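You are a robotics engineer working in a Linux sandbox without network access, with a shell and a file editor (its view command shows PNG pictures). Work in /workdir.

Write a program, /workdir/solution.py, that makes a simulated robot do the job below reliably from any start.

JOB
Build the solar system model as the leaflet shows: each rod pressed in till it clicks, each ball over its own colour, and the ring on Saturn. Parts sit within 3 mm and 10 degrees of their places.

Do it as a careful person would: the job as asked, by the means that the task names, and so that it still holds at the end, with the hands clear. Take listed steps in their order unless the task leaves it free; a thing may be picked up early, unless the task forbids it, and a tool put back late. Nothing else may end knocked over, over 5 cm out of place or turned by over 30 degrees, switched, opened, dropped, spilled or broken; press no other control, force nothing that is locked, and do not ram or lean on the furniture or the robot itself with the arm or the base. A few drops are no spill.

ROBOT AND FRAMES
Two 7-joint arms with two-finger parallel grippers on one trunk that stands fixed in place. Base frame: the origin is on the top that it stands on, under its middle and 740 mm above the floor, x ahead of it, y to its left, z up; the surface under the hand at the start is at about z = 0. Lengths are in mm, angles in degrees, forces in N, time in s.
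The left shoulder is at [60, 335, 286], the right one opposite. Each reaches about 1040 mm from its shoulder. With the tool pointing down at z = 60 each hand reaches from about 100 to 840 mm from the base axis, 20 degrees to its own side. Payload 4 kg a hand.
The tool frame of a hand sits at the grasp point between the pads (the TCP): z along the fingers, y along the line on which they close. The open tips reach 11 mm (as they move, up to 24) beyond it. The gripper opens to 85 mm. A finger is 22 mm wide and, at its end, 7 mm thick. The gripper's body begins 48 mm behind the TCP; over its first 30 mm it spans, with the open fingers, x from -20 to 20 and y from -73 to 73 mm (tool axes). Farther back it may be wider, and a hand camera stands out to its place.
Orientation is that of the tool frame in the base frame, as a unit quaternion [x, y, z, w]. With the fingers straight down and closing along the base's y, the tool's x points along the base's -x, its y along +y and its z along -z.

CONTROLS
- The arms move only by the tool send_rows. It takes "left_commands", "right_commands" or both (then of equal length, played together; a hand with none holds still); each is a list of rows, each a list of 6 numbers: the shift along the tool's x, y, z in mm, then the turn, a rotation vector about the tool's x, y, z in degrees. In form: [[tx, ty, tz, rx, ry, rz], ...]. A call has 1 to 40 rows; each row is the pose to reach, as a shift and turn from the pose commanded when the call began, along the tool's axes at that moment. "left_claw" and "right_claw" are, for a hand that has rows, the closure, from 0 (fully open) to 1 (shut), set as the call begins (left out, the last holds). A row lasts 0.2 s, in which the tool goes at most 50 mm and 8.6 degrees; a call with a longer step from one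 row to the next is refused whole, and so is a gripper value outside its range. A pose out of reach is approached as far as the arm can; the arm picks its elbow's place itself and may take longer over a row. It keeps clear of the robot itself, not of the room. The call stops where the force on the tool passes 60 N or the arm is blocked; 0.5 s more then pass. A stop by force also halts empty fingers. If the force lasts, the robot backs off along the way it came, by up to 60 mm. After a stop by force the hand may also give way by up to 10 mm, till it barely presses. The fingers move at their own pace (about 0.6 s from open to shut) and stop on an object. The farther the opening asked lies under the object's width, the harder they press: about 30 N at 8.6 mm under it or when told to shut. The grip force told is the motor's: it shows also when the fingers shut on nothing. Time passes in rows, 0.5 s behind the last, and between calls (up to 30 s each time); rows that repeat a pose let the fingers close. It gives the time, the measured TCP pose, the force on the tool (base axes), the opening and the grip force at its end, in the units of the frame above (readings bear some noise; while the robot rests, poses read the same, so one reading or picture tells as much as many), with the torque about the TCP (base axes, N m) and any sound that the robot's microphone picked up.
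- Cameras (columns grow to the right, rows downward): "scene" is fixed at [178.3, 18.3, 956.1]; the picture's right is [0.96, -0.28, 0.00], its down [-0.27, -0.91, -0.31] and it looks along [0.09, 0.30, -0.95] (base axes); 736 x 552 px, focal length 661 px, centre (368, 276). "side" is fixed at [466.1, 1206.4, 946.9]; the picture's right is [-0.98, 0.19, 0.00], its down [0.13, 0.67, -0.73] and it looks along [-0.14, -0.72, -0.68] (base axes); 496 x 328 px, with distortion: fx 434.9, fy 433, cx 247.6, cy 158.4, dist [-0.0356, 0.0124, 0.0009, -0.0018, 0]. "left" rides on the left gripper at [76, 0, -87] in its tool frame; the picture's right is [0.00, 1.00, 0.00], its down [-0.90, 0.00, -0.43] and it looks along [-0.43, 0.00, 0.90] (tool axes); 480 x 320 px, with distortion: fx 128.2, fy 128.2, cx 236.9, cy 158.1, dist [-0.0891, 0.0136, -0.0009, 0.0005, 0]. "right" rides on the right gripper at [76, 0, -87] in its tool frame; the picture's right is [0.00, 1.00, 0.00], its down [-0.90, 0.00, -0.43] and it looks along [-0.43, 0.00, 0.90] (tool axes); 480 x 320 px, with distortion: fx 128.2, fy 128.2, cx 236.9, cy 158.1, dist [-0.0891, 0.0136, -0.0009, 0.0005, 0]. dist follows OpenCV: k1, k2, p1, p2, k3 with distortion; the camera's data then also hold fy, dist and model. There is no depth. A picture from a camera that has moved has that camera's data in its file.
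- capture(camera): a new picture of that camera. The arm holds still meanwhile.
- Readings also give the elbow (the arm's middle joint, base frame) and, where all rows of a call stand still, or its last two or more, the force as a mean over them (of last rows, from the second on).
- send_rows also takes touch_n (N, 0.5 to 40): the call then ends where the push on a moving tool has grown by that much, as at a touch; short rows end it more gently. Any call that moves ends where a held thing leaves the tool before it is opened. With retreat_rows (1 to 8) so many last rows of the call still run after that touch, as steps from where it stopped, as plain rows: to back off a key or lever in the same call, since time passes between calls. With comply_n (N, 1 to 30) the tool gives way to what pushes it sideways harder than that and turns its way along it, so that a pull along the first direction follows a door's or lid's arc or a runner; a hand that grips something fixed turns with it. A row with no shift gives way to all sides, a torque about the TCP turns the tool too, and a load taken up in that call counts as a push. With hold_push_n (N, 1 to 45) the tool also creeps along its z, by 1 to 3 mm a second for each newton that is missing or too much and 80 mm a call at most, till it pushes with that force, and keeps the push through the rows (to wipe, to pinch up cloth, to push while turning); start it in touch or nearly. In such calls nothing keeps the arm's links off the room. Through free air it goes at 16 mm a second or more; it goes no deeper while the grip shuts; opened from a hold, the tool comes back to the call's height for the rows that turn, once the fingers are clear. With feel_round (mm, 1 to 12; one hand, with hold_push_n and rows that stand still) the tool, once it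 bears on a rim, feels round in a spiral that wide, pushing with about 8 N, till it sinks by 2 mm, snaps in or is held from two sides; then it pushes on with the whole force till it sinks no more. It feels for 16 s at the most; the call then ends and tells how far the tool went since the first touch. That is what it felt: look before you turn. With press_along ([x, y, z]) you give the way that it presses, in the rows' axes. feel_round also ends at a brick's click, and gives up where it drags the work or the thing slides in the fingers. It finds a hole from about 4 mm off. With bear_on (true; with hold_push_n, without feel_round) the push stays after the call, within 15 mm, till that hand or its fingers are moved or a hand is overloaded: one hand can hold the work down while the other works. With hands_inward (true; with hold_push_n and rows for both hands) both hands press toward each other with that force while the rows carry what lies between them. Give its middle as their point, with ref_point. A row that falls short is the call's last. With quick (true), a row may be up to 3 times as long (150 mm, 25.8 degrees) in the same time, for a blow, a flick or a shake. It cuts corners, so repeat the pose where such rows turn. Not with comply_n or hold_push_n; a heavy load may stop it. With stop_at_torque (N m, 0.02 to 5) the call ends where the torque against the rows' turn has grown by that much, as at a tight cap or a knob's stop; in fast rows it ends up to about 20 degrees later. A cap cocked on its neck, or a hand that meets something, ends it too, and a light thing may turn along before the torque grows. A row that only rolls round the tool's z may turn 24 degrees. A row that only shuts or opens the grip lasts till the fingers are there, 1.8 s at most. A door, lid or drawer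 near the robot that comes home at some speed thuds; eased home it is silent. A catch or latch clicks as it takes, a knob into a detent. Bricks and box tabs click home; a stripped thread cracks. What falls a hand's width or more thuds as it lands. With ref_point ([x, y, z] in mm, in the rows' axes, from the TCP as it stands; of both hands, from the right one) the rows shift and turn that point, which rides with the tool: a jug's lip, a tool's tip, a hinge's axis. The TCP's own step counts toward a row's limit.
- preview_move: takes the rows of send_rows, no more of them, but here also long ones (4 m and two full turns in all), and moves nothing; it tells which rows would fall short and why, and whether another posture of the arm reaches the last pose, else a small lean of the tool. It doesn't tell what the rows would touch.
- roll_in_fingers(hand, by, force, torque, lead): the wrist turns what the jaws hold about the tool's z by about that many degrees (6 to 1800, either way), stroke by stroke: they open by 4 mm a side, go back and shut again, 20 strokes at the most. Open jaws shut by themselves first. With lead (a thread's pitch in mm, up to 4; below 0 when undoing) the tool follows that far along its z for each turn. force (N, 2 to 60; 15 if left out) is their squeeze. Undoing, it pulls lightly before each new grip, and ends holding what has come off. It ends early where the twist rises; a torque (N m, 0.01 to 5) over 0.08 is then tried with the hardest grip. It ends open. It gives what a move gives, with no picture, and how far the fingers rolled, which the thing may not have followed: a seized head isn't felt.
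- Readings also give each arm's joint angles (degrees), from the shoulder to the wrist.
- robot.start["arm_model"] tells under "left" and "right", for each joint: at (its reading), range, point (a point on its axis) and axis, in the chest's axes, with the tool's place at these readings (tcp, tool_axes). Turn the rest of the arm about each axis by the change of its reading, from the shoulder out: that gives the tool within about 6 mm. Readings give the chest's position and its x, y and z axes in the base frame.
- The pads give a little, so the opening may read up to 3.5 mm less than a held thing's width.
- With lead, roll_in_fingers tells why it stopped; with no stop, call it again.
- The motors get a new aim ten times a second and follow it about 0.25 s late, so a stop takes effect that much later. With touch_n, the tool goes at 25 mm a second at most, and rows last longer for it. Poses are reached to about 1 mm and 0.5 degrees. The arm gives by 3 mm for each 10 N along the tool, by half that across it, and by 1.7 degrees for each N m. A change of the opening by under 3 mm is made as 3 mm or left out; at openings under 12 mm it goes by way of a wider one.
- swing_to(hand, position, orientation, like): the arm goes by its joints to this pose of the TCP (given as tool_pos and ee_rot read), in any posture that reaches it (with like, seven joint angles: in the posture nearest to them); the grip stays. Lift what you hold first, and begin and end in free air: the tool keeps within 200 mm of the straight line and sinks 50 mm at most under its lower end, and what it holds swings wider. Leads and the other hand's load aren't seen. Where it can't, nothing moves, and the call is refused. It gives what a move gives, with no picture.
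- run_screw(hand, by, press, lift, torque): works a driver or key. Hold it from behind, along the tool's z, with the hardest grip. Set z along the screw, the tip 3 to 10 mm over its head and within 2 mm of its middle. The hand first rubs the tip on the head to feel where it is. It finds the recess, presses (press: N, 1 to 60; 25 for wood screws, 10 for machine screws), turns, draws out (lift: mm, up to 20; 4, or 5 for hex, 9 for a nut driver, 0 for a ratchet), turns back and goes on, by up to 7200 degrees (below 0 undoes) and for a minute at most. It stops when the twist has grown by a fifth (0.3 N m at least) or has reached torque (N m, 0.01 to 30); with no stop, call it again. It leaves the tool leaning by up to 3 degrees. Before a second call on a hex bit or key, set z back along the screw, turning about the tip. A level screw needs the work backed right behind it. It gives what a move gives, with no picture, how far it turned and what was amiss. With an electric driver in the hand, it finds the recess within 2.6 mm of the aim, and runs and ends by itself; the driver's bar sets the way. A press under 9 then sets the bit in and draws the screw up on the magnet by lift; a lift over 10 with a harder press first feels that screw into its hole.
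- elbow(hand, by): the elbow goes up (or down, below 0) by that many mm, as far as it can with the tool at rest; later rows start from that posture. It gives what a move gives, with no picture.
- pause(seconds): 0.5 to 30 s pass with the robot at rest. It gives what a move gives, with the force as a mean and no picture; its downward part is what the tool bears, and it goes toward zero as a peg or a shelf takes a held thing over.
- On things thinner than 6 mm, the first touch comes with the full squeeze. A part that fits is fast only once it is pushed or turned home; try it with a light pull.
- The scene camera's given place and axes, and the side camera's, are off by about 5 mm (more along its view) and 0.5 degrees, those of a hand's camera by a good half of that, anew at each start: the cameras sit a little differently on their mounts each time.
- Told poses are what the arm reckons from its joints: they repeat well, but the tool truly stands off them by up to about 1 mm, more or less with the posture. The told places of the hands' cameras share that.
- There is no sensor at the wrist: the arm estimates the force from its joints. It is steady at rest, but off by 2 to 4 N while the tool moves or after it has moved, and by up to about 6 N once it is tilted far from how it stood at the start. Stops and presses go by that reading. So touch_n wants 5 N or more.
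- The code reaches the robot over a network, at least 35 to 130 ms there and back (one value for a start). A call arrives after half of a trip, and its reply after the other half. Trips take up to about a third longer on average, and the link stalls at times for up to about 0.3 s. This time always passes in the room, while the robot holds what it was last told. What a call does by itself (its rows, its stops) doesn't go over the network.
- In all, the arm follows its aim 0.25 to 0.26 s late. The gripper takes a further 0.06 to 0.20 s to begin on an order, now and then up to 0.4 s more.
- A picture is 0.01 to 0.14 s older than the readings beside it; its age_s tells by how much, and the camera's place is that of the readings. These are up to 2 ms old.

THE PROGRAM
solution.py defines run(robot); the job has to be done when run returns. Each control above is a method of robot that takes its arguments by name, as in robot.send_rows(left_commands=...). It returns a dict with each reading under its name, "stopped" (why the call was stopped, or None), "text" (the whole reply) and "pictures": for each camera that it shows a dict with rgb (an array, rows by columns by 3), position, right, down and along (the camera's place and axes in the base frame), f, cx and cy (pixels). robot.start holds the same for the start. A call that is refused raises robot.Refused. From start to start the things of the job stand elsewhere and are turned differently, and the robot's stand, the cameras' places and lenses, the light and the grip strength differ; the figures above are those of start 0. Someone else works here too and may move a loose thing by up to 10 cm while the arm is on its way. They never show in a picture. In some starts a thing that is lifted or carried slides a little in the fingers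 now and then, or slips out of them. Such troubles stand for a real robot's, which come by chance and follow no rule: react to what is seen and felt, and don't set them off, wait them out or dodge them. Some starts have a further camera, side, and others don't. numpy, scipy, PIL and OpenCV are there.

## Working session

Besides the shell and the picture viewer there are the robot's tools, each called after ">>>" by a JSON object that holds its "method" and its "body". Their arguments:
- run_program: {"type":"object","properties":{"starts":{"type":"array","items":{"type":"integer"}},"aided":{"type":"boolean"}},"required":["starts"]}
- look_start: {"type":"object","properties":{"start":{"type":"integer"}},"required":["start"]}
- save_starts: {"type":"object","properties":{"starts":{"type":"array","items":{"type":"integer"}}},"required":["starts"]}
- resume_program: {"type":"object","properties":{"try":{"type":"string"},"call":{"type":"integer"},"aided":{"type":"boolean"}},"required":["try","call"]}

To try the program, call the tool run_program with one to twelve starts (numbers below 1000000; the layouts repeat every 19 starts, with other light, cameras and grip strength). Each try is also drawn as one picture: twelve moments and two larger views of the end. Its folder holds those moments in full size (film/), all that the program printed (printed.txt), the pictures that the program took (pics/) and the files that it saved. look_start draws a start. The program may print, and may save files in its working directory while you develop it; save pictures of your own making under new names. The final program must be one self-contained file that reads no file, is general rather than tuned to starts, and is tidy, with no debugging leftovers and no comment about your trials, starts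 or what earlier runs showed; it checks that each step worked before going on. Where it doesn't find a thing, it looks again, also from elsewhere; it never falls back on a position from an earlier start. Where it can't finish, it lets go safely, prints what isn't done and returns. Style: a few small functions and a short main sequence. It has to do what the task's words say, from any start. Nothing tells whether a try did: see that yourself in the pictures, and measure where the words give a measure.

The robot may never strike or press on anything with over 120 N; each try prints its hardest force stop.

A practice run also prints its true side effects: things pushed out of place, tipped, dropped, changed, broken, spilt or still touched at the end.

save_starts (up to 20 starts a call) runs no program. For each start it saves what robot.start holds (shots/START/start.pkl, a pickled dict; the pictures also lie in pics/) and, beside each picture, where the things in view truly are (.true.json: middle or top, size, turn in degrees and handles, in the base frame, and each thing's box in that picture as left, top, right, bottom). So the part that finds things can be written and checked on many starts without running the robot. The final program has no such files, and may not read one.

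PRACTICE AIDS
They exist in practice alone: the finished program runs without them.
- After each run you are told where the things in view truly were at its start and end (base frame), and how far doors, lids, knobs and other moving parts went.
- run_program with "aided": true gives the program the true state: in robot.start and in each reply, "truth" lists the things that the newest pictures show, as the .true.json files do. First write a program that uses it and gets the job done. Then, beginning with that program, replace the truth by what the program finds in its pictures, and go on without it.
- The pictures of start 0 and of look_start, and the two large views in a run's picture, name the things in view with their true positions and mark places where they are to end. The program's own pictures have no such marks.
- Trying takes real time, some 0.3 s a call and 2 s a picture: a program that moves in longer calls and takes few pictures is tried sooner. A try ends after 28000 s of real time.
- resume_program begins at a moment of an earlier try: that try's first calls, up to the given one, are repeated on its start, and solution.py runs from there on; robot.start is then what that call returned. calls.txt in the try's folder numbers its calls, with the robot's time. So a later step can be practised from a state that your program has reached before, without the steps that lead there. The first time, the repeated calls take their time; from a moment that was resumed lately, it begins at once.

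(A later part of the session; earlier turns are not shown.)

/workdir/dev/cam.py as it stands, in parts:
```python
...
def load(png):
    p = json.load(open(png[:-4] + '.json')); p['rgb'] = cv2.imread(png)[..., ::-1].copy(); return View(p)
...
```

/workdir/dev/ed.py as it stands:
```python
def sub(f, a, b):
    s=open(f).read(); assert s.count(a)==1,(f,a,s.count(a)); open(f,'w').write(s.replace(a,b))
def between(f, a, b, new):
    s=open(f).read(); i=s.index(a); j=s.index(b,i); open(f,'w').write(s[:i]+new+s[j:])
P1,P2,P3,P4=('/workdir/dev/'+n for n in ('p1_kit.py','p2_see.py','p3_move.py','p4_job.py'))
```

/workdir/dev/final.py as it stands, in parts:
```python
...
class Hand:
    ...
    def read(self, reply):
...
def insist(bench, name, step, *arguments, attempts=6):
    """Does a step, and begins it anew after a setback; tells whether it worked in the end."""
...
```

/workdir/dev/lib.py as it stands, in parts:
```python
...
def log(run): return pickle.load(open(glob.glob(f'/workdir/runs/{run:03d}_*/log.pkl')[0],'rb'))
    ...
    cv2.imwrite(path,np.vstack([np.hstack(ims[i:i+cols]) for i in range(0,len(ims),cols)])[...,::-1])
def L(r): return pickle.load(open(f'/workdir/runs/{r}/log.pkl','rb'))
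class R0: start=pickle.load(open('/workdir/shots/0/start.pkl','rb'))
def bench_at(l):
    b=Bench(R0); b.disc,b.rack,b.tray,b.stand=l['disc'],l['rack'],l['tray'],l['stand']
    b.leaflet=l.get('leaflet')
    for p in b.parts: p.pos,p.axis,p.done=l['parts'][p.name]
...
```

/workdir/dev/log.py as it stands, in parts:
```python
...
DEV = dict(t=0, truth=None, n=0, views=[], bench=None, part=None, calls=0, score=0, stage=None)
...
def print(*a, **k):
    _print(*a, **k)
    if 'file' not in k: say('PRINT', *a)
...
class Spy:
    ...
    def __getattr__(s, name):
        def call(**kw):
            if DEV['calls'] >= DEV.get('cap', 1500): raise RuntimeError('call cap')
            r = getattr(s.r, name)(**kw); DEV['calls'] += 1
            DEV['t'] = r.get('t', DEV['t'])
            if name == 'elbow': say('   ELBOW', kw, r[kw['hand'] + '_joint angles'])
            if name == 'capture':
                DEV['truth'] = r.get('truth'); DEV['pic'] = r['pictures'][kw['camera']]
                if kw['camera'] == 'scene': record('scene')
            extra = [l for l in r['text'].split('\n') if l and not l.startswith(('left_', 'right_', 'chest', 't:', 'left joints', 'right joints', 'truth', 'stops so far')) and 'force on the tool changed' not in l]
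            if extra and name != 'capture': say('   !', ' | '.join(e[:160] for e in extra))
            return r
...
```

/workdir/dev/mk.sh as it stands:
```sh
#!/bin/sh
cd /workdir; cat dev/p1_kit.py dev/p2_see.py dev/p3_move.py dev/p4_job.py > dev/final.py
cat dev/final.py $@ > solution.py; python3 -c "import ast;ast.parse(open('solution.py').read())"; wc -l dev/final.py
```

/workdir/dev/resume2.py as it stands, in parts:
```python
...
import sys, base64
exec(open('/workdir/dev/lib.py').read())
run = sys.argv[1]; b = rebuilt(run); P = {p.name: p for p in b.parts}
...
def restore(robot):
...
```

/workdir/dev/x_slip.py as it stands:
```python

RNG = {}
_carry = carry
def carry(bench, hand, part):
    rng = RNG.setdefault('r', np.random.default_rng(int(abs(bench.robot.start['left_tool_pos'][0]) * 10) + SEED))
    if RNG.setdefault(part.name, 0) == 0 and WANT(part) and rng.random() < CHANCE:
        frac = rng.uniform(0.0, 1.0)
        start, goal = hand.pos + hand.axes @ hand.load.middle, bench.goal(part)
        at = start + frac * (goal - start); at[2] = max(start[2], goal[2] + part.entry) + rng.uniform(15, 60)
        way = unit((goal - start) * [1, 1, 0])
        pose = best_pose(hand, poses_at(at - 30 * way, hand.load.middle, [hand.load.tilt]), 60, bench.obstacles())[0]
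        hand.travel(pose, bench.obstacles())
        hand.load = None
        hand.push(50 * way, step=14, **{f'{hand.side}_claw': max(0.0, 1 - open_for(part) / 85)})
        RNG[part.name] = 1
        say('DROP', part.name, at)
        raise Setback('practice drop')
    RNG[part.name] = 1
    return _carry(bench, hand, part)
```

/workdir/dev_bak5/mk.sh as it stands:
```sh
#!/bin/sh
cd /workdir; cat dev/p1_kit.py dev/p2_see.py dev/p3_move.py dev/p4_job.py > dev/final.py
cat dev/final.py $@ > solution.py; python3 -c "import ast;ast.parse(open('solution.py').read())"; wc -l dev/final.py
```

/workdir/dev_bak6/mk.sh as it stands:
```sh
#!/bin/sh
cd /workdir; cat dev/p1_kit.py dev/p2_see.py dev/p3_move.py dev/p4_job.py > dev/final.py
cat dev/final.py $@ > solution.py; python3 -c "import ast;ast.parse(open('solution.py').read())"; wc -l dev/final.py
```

```bash
cd /workdir; cut -c1-210 runs/034_start208/trace.txt | sed -n '1,14p;36,140p'
```

```text
[0 0] == grey rod of venus
[3 345]    disc [-0.3 -0.2 -1.2 -0.1]
[4 345]    search 0.66 [412. 450.  40.] [0.0, 0.0, 1.0] None
[25 389]    fit 4v score 0.50 sup 0.83 [431.6 443.4   3.5] [-0.89, 0.45, 0.0] moved [ 3.1 -2.1 -0.5] true (array([-0.6,  0.6,  0.5]), 90)
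[25 389]    turn None
[25 389]    NUDGE [431.6 443.4   4. ] [-0.9  0.5  0. ]
[25 389] PRINT grey rod of venus: no hand can get at it
[28 402] == grey rod of venus
[29 402]    disc [-0.3 -0.2 -1.2 -0.1]
[30 402]    search 0.66 [412. 450.  40.] [0.0, 0.0, 1.0] None
[53 450]    fit 4v score 0.55 sup 0.78 [415.9 442.2   4.2] [-0.87, 0.48, -0.1] moved [-2.1  1.2  0.2] true (array([15.1,  1.8, -0.2]), 90)
[53 450]    turn None
[53 450]    NUDGE [415.9 442.2   4. ] [-0.9  0.5  0. ]
[53 450] PRINT grey rod of venus: no hand can get at it
[138 641] == grey rod of venus
[139 641]    disc [-0.3 -0.2 -1.2 -0.1]
[140 641]    search 0.66 [412. 450.  40.] [0.0, 0.0, 1.0] None
[163 692]    fit 4v score 0.57 sup 0.85 [431.2 443.6   3.9] [-0.89, 0.46, -0.01] moved [-1.3 -0.4 -0.1] true (array([-0.2,  0.4,  0.1]), 90)
[163 692]    turn None
[163 692]    NUDGE [431.2 443.6   4. ] [-0.9  0.5  0. ]
[163 692] PRINT grey rod of venus: no hand can get at it
[166 701] == grey rod of mercury
[177 715]    fit 3v score 0.84 sup 0.98 [488. 580.  46.]  moved [-0.4  1.7  0. ] true (array([-0., -0., -0.]), 0)
[184 726]    took left [488.1 580.5 100.7  82.5  -7. ] open 7.9 hold [ 2.3  0.  24.5] -7.0
[189 736]    disc [-0.1  0.4  0.1  0.1]
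[189 736]    seat [305.4 379.6  73.6   7.5  -7. ]
[191 742]    hops (0.4,0.2)1.3
[199 753]    ! heard: snap
[200 755]    press [7.5 0. ] 13.9/1 0.7/6 0.4/12 0.3/17 -0.7/22 11.5/2
[200 755] == black rod of saturn
[213 770]    fit 3v score 0.90 sup 0.96 [458.8 467.4  56.9]  moved [ 0.2 -0.8 -0.1] true (array([ 0.2, -0.4,  0.1]), 0)
[221 782]    took left [458.8 467.4 115.6  15.    0. ] open 7.9 hold [ 0.3 -0.  29. ] -0.2
[224 785]    disc [0.6 0.3 0.2 0. ]
[224 785]    seat [358.  428.1  89.   15.   -0.2]
[250 820]    hops (0.5,-0.6)13.4 (0.1,-0.6)13.3 (0.1,-0.7)12.7 (-0.2,-0.5)13.2 (0.6,-0.5)13.2 (0.8,-0.4)13.6 (-0.2,-0.6)12.8 (-0.2,-1.3)13.5 (0.2,-0.5)1.4
[258 830]    ! heard: snap
[259 832]    press [15.  0.] 14.2/2 1.0/7 0.9/10 0.6/15 -0.3/18 11.8/1
[259 832] == black rod of jupiter
[271 846]    fit 3v score 0.91 sup 0.99 [494.8 502.   57. ]  moved [-0.6 -0.  -0. ] true None
[279 858]    took left [494.8 502.  115.6  22.5   0. ] open 7.9 hold [-0.5 -0.  28.7] -0.0
[282 864]    disc [-0.3 -0.5 -0.  -0.1]
[282 864]    seat [413.  283.1  88.7 352.5  -0. ]
[284 871]    hops (0.0,0.3)1.3
[291 880]    ! heard: snap
[292 881]    press [352.5   0. ] 14.2/1 1.0/5 0.5/11 -0.3/13 12.1/1
[292 881] == black rod of sun
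[304 895]    fit 3v score 0.91 sup 0.99 [530.1 537.4  56.9]  moved [-0.7 -0.  -0.1] true None
[312 906]    took left [530.1 537.4 115.6  22.5   0. ] open 7.9 hold [-0.  -0.  28.3] 0.0
[316 915]    disc [0.  0.1 0.1 0.1]
[316 915]    seat [340.2 333.4  88.3   0.    0. ]
[321 924]    hops (0.2,-0.2)13.0 (-0.5,0.2)1.1
[330 936]    ! heard: snap
[331 938]    press [0. 0.] 14.0/2 1.0/5 0.8/9 0.6/17 0.1/21 -0.6/25 12.2/-0
[331 938] == grey rod of venus
[334 942]    disc [-0.5 -0.6 -1.2 -0.2]
[335 942]    search 0.65 [412. 450.  40.] [0.0, 0.0, 1.0] None
[355 986]    fit 4v score 0.52 sup 0.56 [426.9 435.6   3.2] [-0.84, 0.54, 0.07] moved [ 1.4 -0.9 -0.8] true (array([4.1, 8.4, 0.8]), 90)
[355 986] PRINT grey rod of venus: it is not where it was thought to be
[358 994] == grey rod of venus
[359 994]    disc [-0.5 -0.6 -1.2 -0.2]
[360 994]    search 0.59 [427. 441.  40.] [0.0, 0.0, 1.0] (array([  4.,   3., -36.]), 90)
[379 1037]    fit 4v score 0.52 sup 0.91 [430.2 444.3   4.2] [-0.89, 0.46, 0.0] moved [-1.3 -0.7  0.2] true (array([ 0.8, -0.3, -0.2]), 90)
[379 1037]    turn None
[379 1037]    NUDGE [430.2 444.3   4. ] [-0.9  0.5  0. ]
[379 1037]    turn left [486.  415.5  27.2 332.7 -38. ] 52.0
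[388 1057]    nudged
[391 1061]    search 0.57 [490. 417.  40.] [0.0, 0.0, 1.0] None
[409 1104]    fit 4v score 0.52 sup 0.58 [453.8 428.7   4. ] [-0.93, 0.37, 0.03] moved [ 0.8  0.7 -0. ] true (array([0.2, 3.3, 0. ]), 90)
[409 1104] PRINT grey rod of venus: it is not where it was thought to be
[412 1114] == grey rod of venus
[413 1114]    disc [-0.5 -0.5 -1.2 -0.2]
[414 1114]    search 0.55 [445. 441.  40.] [0.0, 0.0, 1.0] (array([  9.,  -9., -36.]), 90)
[434 1152]    fit 4v score 0.52 sup 0.88 [454.2 431.5   3.9] [-0.89, 0.46, 0.0] moved [ 0.2  0.  -0.1] true (array([-0.2,  0.5,  0.1]), 90)
[434 1152]    turn left [487.8 414.2  27.2 332.7 -38. ] 52.0
[442 1171]    took left [487.8 414.2  57.2 332.7 -38. ] open 7.9 hold [-15.4  -0.   41.5] 52.0
[446 1182]    ELBOW {'hand': 'left', 'by': 31.430005332788937} [-48.1, 62.5, -8.0, 47.3, -30.4, 107.0, 132.8]
[450 1190]    hops (0.3,0.1)-2.7n
[452 1193]    put [530.1 560.6 127.7 270.   52. ] [530.4 537.4  46.3] [0.0, 0.0, 1.0]
[474 1239]    fit 4v score 0.83 sup 0.98 [530.4 537.1  46. ]  moved [-0.5 -0.8 -0. ] true (array([-0.4, -0.1,  0. ]), 0)
[486 1255]    fit 3v score 0.86 sup 0.98 [530.4 537.2  45.2]  moved [-0.4  1.1 -0.8] true (array([-0.4, -0.2,  0.8]), 0)
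[493 1265]    took left [530.4 537.2  99.9  22.5   0. ] open 7.9 hold [-0.4 -0.  25. ] -0.1
[498 1276]    disc [-0.2 -0.  -0.2  0. ]
[498 1276]    seat [333.9 268.4  74.  315.   -0.1]
[512 1297]    hops (-0.1,-0.1)12.0 (1.1,0.7)12.6 (0.5,-0.5)12.7 (0.1,0.5)11.7 (-0.2,0.7)0.4
[520 1308]    ! heard: snap
[521 1309]    press [315.   0.] 14.9/2 0.8/7 0.6/11 0.5/18 -0.5/21 11.4/2
[521 1309] == neptune ball
[524 1316]    via right [ 220. -110.  330.   55.    0.] [191.4  -4.2 190.  172.5  45. ] [124.8 242.7  88.5 172.5  45. ]
[531 1333]    fit 3v score 0.94 sup 1.00 [ 45.8 208.3  27.8]  moved [0.4 0.2 0.4] true (array([0.2, 0.7, 0.2]), 0)
[531 1333]    via right [119.  198.1  88.5 172.5  45. ] [ 87.9 110.9 130.  135.   35. ] [ 48.3 205.9  83.7 135.   35. ]
[538 1348]    took right [ 48.3 205.9  68.7 135.   35. ] open 32.4 hold [-3.8 -0.  11. ] 35.1
[541 1362]    ELBOW {'hand': 'right', 'by': 33.643603736968316} [100.3, 37.3, 26.2, 89.8, 22.6, 38.9, -74.7]
[544 1365]    fit 1v score 0.94 sup 0.91 [275.  239.9 121.4]  moved [-1.3 -0.8 -0.2] true (array([-0. ,  0.1,  1.6]), 1)
[544 1365]    disc [-0.1 -0.1 -0.  -0.1]
[544 1365]    seat [274.4 240.9  74.8  22.5  35.1]
[546 1372]    hops (0.2,0.5)-1.2n
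[549 1376]    fit 1v score 0.94 sup 0.89 [276.5 241.7  63.6]  moved [ 0.4  0.4 -0.1] true (array([0.5, 0.3, 0.4]), 0)
[549 1376] == uranus ball
[562 1399]    fit 3v score 0.92 sup 0.99 [156.9 199.1  28.2]  moved [-1.   0.2  0.3] true (array([ 0.1, -0.1, -0.2]), 0)
[570 1411]    took right [159.4 198.1  68.9 157.5  30. ] open 33.5 hold [-2.7  0.  10.7] 30.1
[574 1418]    fit 1v score 0.92 sup 0.88 [238.8 355.8 123.8]  moved [ 0.  -0.5  0.1] true (array([0.2, 0.2, 0.2]), 0)
[574 1418]    disc [ 0.2 -0.5  0.6  0. ]
[574 1418]    seat [239.  353.2  74.6  97.5  30.1]
[576 1426]    hops (0.3,0.2)-0.2
[579 1428]    fit 1v score 0.92 sup 1.00 [239.  356.2  64. ]  moved [0.3 0.6 0. ] true (array([ 0. , -0.2, -0. ]), 0)
[579 1428] == mars ball
[589 1442]    fit 3v score 0.93 sup 0.98 [ 95.5 239.6  24. ]  moved [0.7 0.  0.4] true (array([0.5, 0.4, 0. ]), 0)
[595 1452]    took right [ 99.2 233.3  68.6 120.   40. ] open 25.6 hold [-3.7 -0.  16.1] 40.0
[595 1452]    via right [ 99.2 233.3  68.6 120.   40. ] [181.9 168.2 130.  120.   40. ] [269.3 297.2 133.3 120.   40. ]
[600 1462]    fit 1v score 0.93 sup 0.97 [266.3 302.  118.4]  moved [ 1.2 -2.1  0.1] true (array([ 0.7, -0. ,  3.6]), 1)
[600 1462]    disc [-0.1  0.1  0.3  0. ]
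[600 1462]    seat [268.1 299.4  79.1 120.   40. ]
[602 1468]    hops (0.4,0.3)-3.1n
[605 1471]    fit 1v score 0.93 sup 0.97 [265.6 303.8  64.3]  moved [ 0.1  0.  -0.1] true (array([ 0.4,  0.2, -0.3]), 0)
[605 1471] == earth ball
[616 1491]    fit 3v score 0.80 sup 1.00 [166.1  88.2  26.2]  moved [0.5 1.8 0.5] true (array([-0.1, -0.2, -0.2]), 0)
[623 1502]    took right [163.9  87.6  69.1  15.   18. ] open 29.2 hold [-1.9  0.  13.1] 18.1
[629 1514]    fit 1v score 0.80 sup 0.86 [406.2 361.7 142.3]  moved [ 0.3 -0.6  0. ] true (array([-0.2,  0.3,  0.7]), 0)
[629 1514]    disc [-0.2  0.2  0.1 -0. ]
```

```bash
cd /workdir; cut -c1-170 runs/034_start208/trace.txt | sed -n '140,230p' | grep -v "disc \[" ; grep -c ELBOW runs/034_start208/trace.txt; ls runs | tail -3; head -c 300 solution.py; wc -l solution.py
```

```text
[629 1514]    seat [404.  361.3  99.1  60.   18.1]
[631 1521]    hops (0.3,0.3)-0.2
[634 1524]    fit 1v score 0.80 sup 0.94 [405.5 363.1  85.9]  moved [-0.   0.3 -0.1] true (array([ 0.5, -0.1,  0.1]), 0)
[634 1524] == venus ball
[635 1526]    via right [404.  361.3 173.9  60.   18.1] [359.1 216.3 190.   60.   18.1] [ 76.  119.3 127.6 187.5  35. ]
[643 1543]    fit 2v score 0.72 sup 0.94 [  4.6 179.3  24.6]  moved [-0.4 -0.4 -0. ] true (array([ 0.4, -0.3,  0.4]), 0)
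[649 1553]    took right [ 10.4 180.1  69.  187.5  35. ] open 27.7 hold [-3.4 -0.  14.9] 35.0
[649 1553]    via right [ 10.4 180.1  69.  187.5  35. ] [129.1 118.6 130.  187.5  35. ] [328.9 264.9 305.8  37.5  35. ]
[654 1569]    ELBOW {'hand': 'right', 'by': 39.05706585196947} [91.6, 30.1, 27.3, 79.4, 7.5, 43.6, -37.3]
[657 1573]    fit 1v score 0.72 sup 1.00 [333.1 268.3 142.1]  moved [ 0.1 -0.3  0.2] true (array([-0.1,  0.7, -0.1]), 0)
[657 1573]    seat [328.7 265.5 100.4  37.5  35. ]
[659 1579]    hops (0.0,0.7)-0.5n
[662 1582]    fit 1v score 0.72 sup 0.98 [333.2 268.4  86.3]  moved [-0.1 -0.2  0.1] true (array([-0.2,  0.6, -0.3]), 0)
[662 1582] == mercury ball
[671 1599]    fit 3v score 0.83 sup 0.94 [118.8 115.5  22.2]  moved [-0.2  0.5 -0.2] true (array([0.2, 0.5, 0.8]), 0)
[677 1609]    took right [122.1 111.3  69.7 127.5  25. ] open 23.8 hold [-2.3  0.  17.8] 25.0
[683 1621]    fit 1v score 0.83 sup 0.66 [305.1 378.6 140.2]  moved [-0.1 -1.2  0.3] true (array([-0.1,  0.4,  1.8]), 2)
[683 1621]    seat [305.7 375.  103.7  97.5  25. ]
[685 1628]    hops (0.3,0.1)-1.8n
[688 1631]    fit 1v score 0.83 sup 0.92 [305.3 379.8  86.6]  moved [ 0.3  0.6 -0. ] true (array([-0.3,  0.2,  0.4]), 0)
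[688 1631] == saturn ball
[695 1645]    fit 2v score 0.45 sup 0.68 [55.  97.3 29. ]  moved [0.4 0.2 0.1] true (array([0. , 0.7, 1. ]), 0)
[702 1656]    took right [ 56.   98.1  67.9 217.5  25. ] open 43.2 hold [-2.6 -0.   8.4] 25.0
[702 1656]    via right [ 56.   98.1  97.9 217.5  25. ] [212.7 135.6 190.   67.5  25. ] [357.5 426.2 176.6  67.5  25. ]
[710 1677]    fit 1v score 0.45 sup 0.74 [358.2 426.5 168.9]  moved [ 0.4 -1.   0.8] true (array([-0.2,  0.5, -0.9]), 0)
[710 1677]    seat [356.6 426.9 117.7  67.5  25. ]
[712 1684]    hops (0.3,0.2)-1.0n
[715 1687]    fit 1v score 0.45 sup 0.75 [357.7 427.4 109.1]  moved [0.2 0.5 0.1] true (array([ 0.3,  0.6, -0.1]), 0)
[715 1687] == jupiter ball
[724 1702]    fit 3v score 0.77 sup 0.97 [115.5  37.2  34.4]  moved [-0.7  0.2  0.2] true (array([-0.5, -0.2,  0.6]), 0)
[731 1713]    took right [116.7  37.2  72.5 180.   30. ] open 45.4 hold [-3.   0.   7.3] 30.3
[736 1726]    fit 1v score 0.77 sup 0.88 [412.3 283.1 172.9]  moved [-0.3  0.5  0.2] true (array([-0.3, -0.1,  0.1]), 0)
[736 1726]    seat [411.6 281.7 121.8  60.   30.3]
[738 1733]    hops (0.2,0.4)-0.6
[741 1737]    fit 1v score 0.77 sup 1.00 [412.2 282.7 114.1]  moved [ 0.4 -0.4  0.1] true (array([-0.2,  0.3, -0.1]), 0)
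[741 1737] == sun ball
[752 1754]    fit 3v score 0.93 sup 0.99 [216.9 138.9  38.1]  moved [-1.1  0.1 -0.3] true (array([0.1, 0.1, 0.9]), 0)
[759 1765]    took right [217.6 138.7  75.2 165.   35. ] open 53.3 hold [-3.6  0.   6.8] 35.0
[763 1777]    ELBOW {'hand': 'right', 'by': 30.755208645894072} [87.7, 38.5, 26.8, 68.5, -2.7, 43.7, -24.2]
[766 1781]    fit 1v score 0.93 sup 0.84 [339.3 332.8 178.8]  moved [-0.2 -0.3  0.6] true (array([-0.3,  0.2,  0.2]), 0)
[766 1781]    seat [339.3 332.7 125.6  45.   35. ]
[768 1788]    hops (0.4,0.7)-0.9n
[771 1792]    fit 1v score 0.93 sup 1.00 [340.  333.5 118.1]  moved [0.2 0.5 0.1] true (array([ 0. ,  0.5, -0.1]), 0)
[771 1792] == ring
[782 1808]    fit 3v score 0.83 sup 0.99 [559.7 435.6  15.6]  moved [-0.8  0.1 -0.9] true (array([ 0.3, -0.6,  1.4]), 0)
[788 1817]    took left [559.6 435.6  52.1  15.    8. ] open 57.2 hold [-0.8  0.   6.5] 7.9
[792 1824]    fit 1v score 0.83 sup 0.76 [357.7 426.7 166.9]  moved [-0.1 -0.8 -0. ] true (array([0.3, 0.3, 1.1]), 0)
[792 1824]    seat [358.4 428.7 115.6  30.    7.9]
[794 1831]    hops (0.0,-0.3)-1.2
[797 1834]    fit 1v score 0.83 sup 0.95 [359.  428.6 109.4]  moved [0.6 0.7 0.4] true (array([-1. , -0.6, -1.4]), 0)
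[801 1838]    like neptune ball 0.87
[801 1838]    like uranus ball 0.88
[801 1838]    like mars ball 0.91
[801 1838]    like earth ball 0.71
[801 1838]    like venus ball 0.83
[801 1838]    like mercury ball 0.76
[801 1838]    like saturn ball 0.64
[801 1838]    like jupiter ball 0.95
[801 1838]    like sun ball 0.95
[801 1838]    like ring 0.82
[801 1838] review []
[801 1838] PRINT not done []
[801 1838] PRINT end 1464 s real, cpu 166
4
032_start216
033_start211
034_start208
"""Builds the solar system model: nine rods clicked into the disc, nine balls on them, the ring on Saturn."""
import copy
import itertools
import re

import cv2
import numpy as np
from scipy.ndimage import maximum_filter
from scipy.optimize import least_squares
from scipy.spatial.transform import Ro1572 solution.py
```

View /workdir/runs/034_start208/film.png

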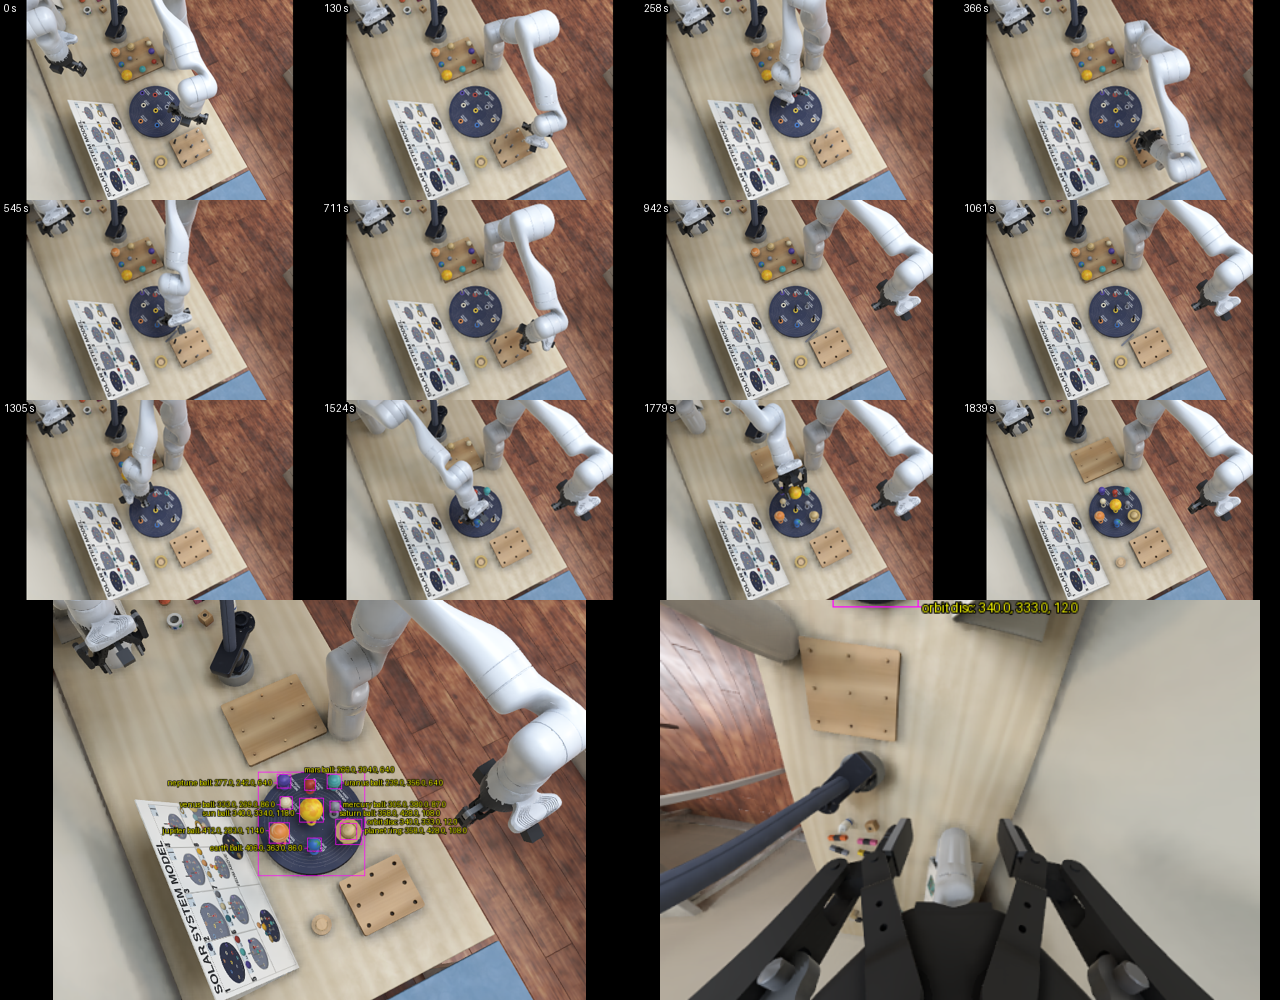

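```bash
cd /workdir; sed -n '755,770p' runs/032_start208/calls.txt | cut -c1-130 | tr '\n' ';'
python3 dev/resume2.py 032_start208 '
installed(b,[p for p in b.parts if p.planet!="venus" and p.name not in ("jupiter ball","sun ball","ring")])
p=P["grey rod of venus"]; p.nest=np.r_[p.pos[:2],RACK_TOP]; p.pos=np.array([431,444,4.]); p.axis=unit(np.array([-.89,.46,0])); P["jupiter ball"].pos=None' | cut -c1-100
cat > dev/x_t5.py <<'EOF'

def _run(robot):
    b = restore(robot)
    insist(b, "jupiter", install, b.balls[7])
    insist(b, "clearing", let_go)
    print('not done', [p.name for p in b.parts if not p.done])
EOF
sh dev/mk.sh dev/log.py dev/x_res.py dev/x_t5.py
```

```text
755 1391.4 s send_rows;756 1393.1 s send_rows;757 1394.5 s send_rows;758 1395.5 s send_rows;759 1397.0 s send_rows;760 1398.5 s swing_to;761 1400.0 s send_rows;762 1401.6 s send_rows;763 1408.8 s swing_to;764 1408.8 s capture;765 1409.0 s capture;766 1411.3 s swing_to;767 1411.3 s capture;768 1414.3 s swing_to;769 1414.4 s capture;770 1417.2 s swing_to;{'white rod of neptune': ([276.0, 241.0, 38.0], True), 'white rod of uranus': ([239.0, 356.0, 38.0],
1462 dev/final.py
```

>>> {"method": "resume_program", "body": {"try": "032_start208", "call": 763, "aided": true}}

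```text
start 208: the program ran to its end; ended at 1826 s after 232 calls; force stops 0; side effects: none; picture: runs/035_start208/film.png
truly, at the start (base frame, mm): orbit disc middle [340.0, 334.0, 12.0], turned -121.0 degrees; sun ball middle [217.0, 139.0, 39.0], turned -135.0 degrees; mercury ball middle [119.0, 116.0, 23.0], turned -161.0 degrees; venus ball middle [5.0, 180.0, 25.0], turned -127.0 degrees; earth ball middle [166.0, 88.0, 26.0], turned -135.0 degrees; mars ball middle [96.0, 240.0, 24.0], turned -124.0 degrees; jupiter ball middle [115.0, 37.0, 35.0], turned -135.0 degrees; saturn ball middle [55.0, 98.0, 30.0], turned -135.0 degrees; uranus ball middle [157.0, 199.0, 28.0], turned -135.0 degrees; neptune ball middle [46.0, 209.0, 28.0], turned -135.0 degrees; planet ring middle [560.0, 435.0, 17.0], turned 120.0 degrees; long rod middle [460.0, 467.0, 57.0], turned 135.0 degrees; medium rod middle [417.0, 509.0, 46.0], turned 135.0 degrees; medium rod middle [453.0, 544.0, 46.0], turned 135.0 degrees; medium rod middle [488.0, 580.0, 46.0], turned 135.0 degrees; short rod middle [375.0, 552.0, 35.0], turned 135.0 degrees
truly, at the end (base frame, mm): orbit disc middle [340.0, 333.0, 12.0], turned -121.0 degrees; sun ball middle [217.0, 139.0, 39.0], turned -135.0 degrees; mercury ball middle [305.0, 379.0, 88.0], turned 170.0 degrees; venus ball middle [5.0, 180.0, 25.0], turned -127.0 degrees; earth ball middle [405.0, 363.0, 86.0], turned -90.0 degrees; mars ball middle [266.0, 304.0, 64.0], turned -132.0 degrees; jupiter ball middle [413.0, 283.0, 114.0], turned 16.0 degrees; saturn ball middle [358.0, 428.0, 109.0], turned 76.0 degrees; uranus ball middle [239.0, 356.0, 64.0], turned 157.0 degrees; neptune ball middle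 [276.0, 241.0, 64.0], turned -135.0 degrees; planet ring middle [560.0, 435.0, 17.0], turned 120.0 degrees; long rod middle [358.0, 427.0, 60.0], turned 134.0 degrees; medium rod middle [406.0, 363.0, 49.0], turned 143.0 degrees; medium rod middle [431.0, 444.0, 4.0], turned 63.0 degrees; medium rod middle [305.0, 379.0, 50.0], turned 55.0 degrees; short rod middle [276.0, 241.0, 38.0], turned 113.0 degrees
jupiter: it is not where it was thought to be
jupiter: it does not go in
not done ['grey rod of venus', 'venus ball', 'sun ball', 'ring']
end 374 s real, cpu 18
```

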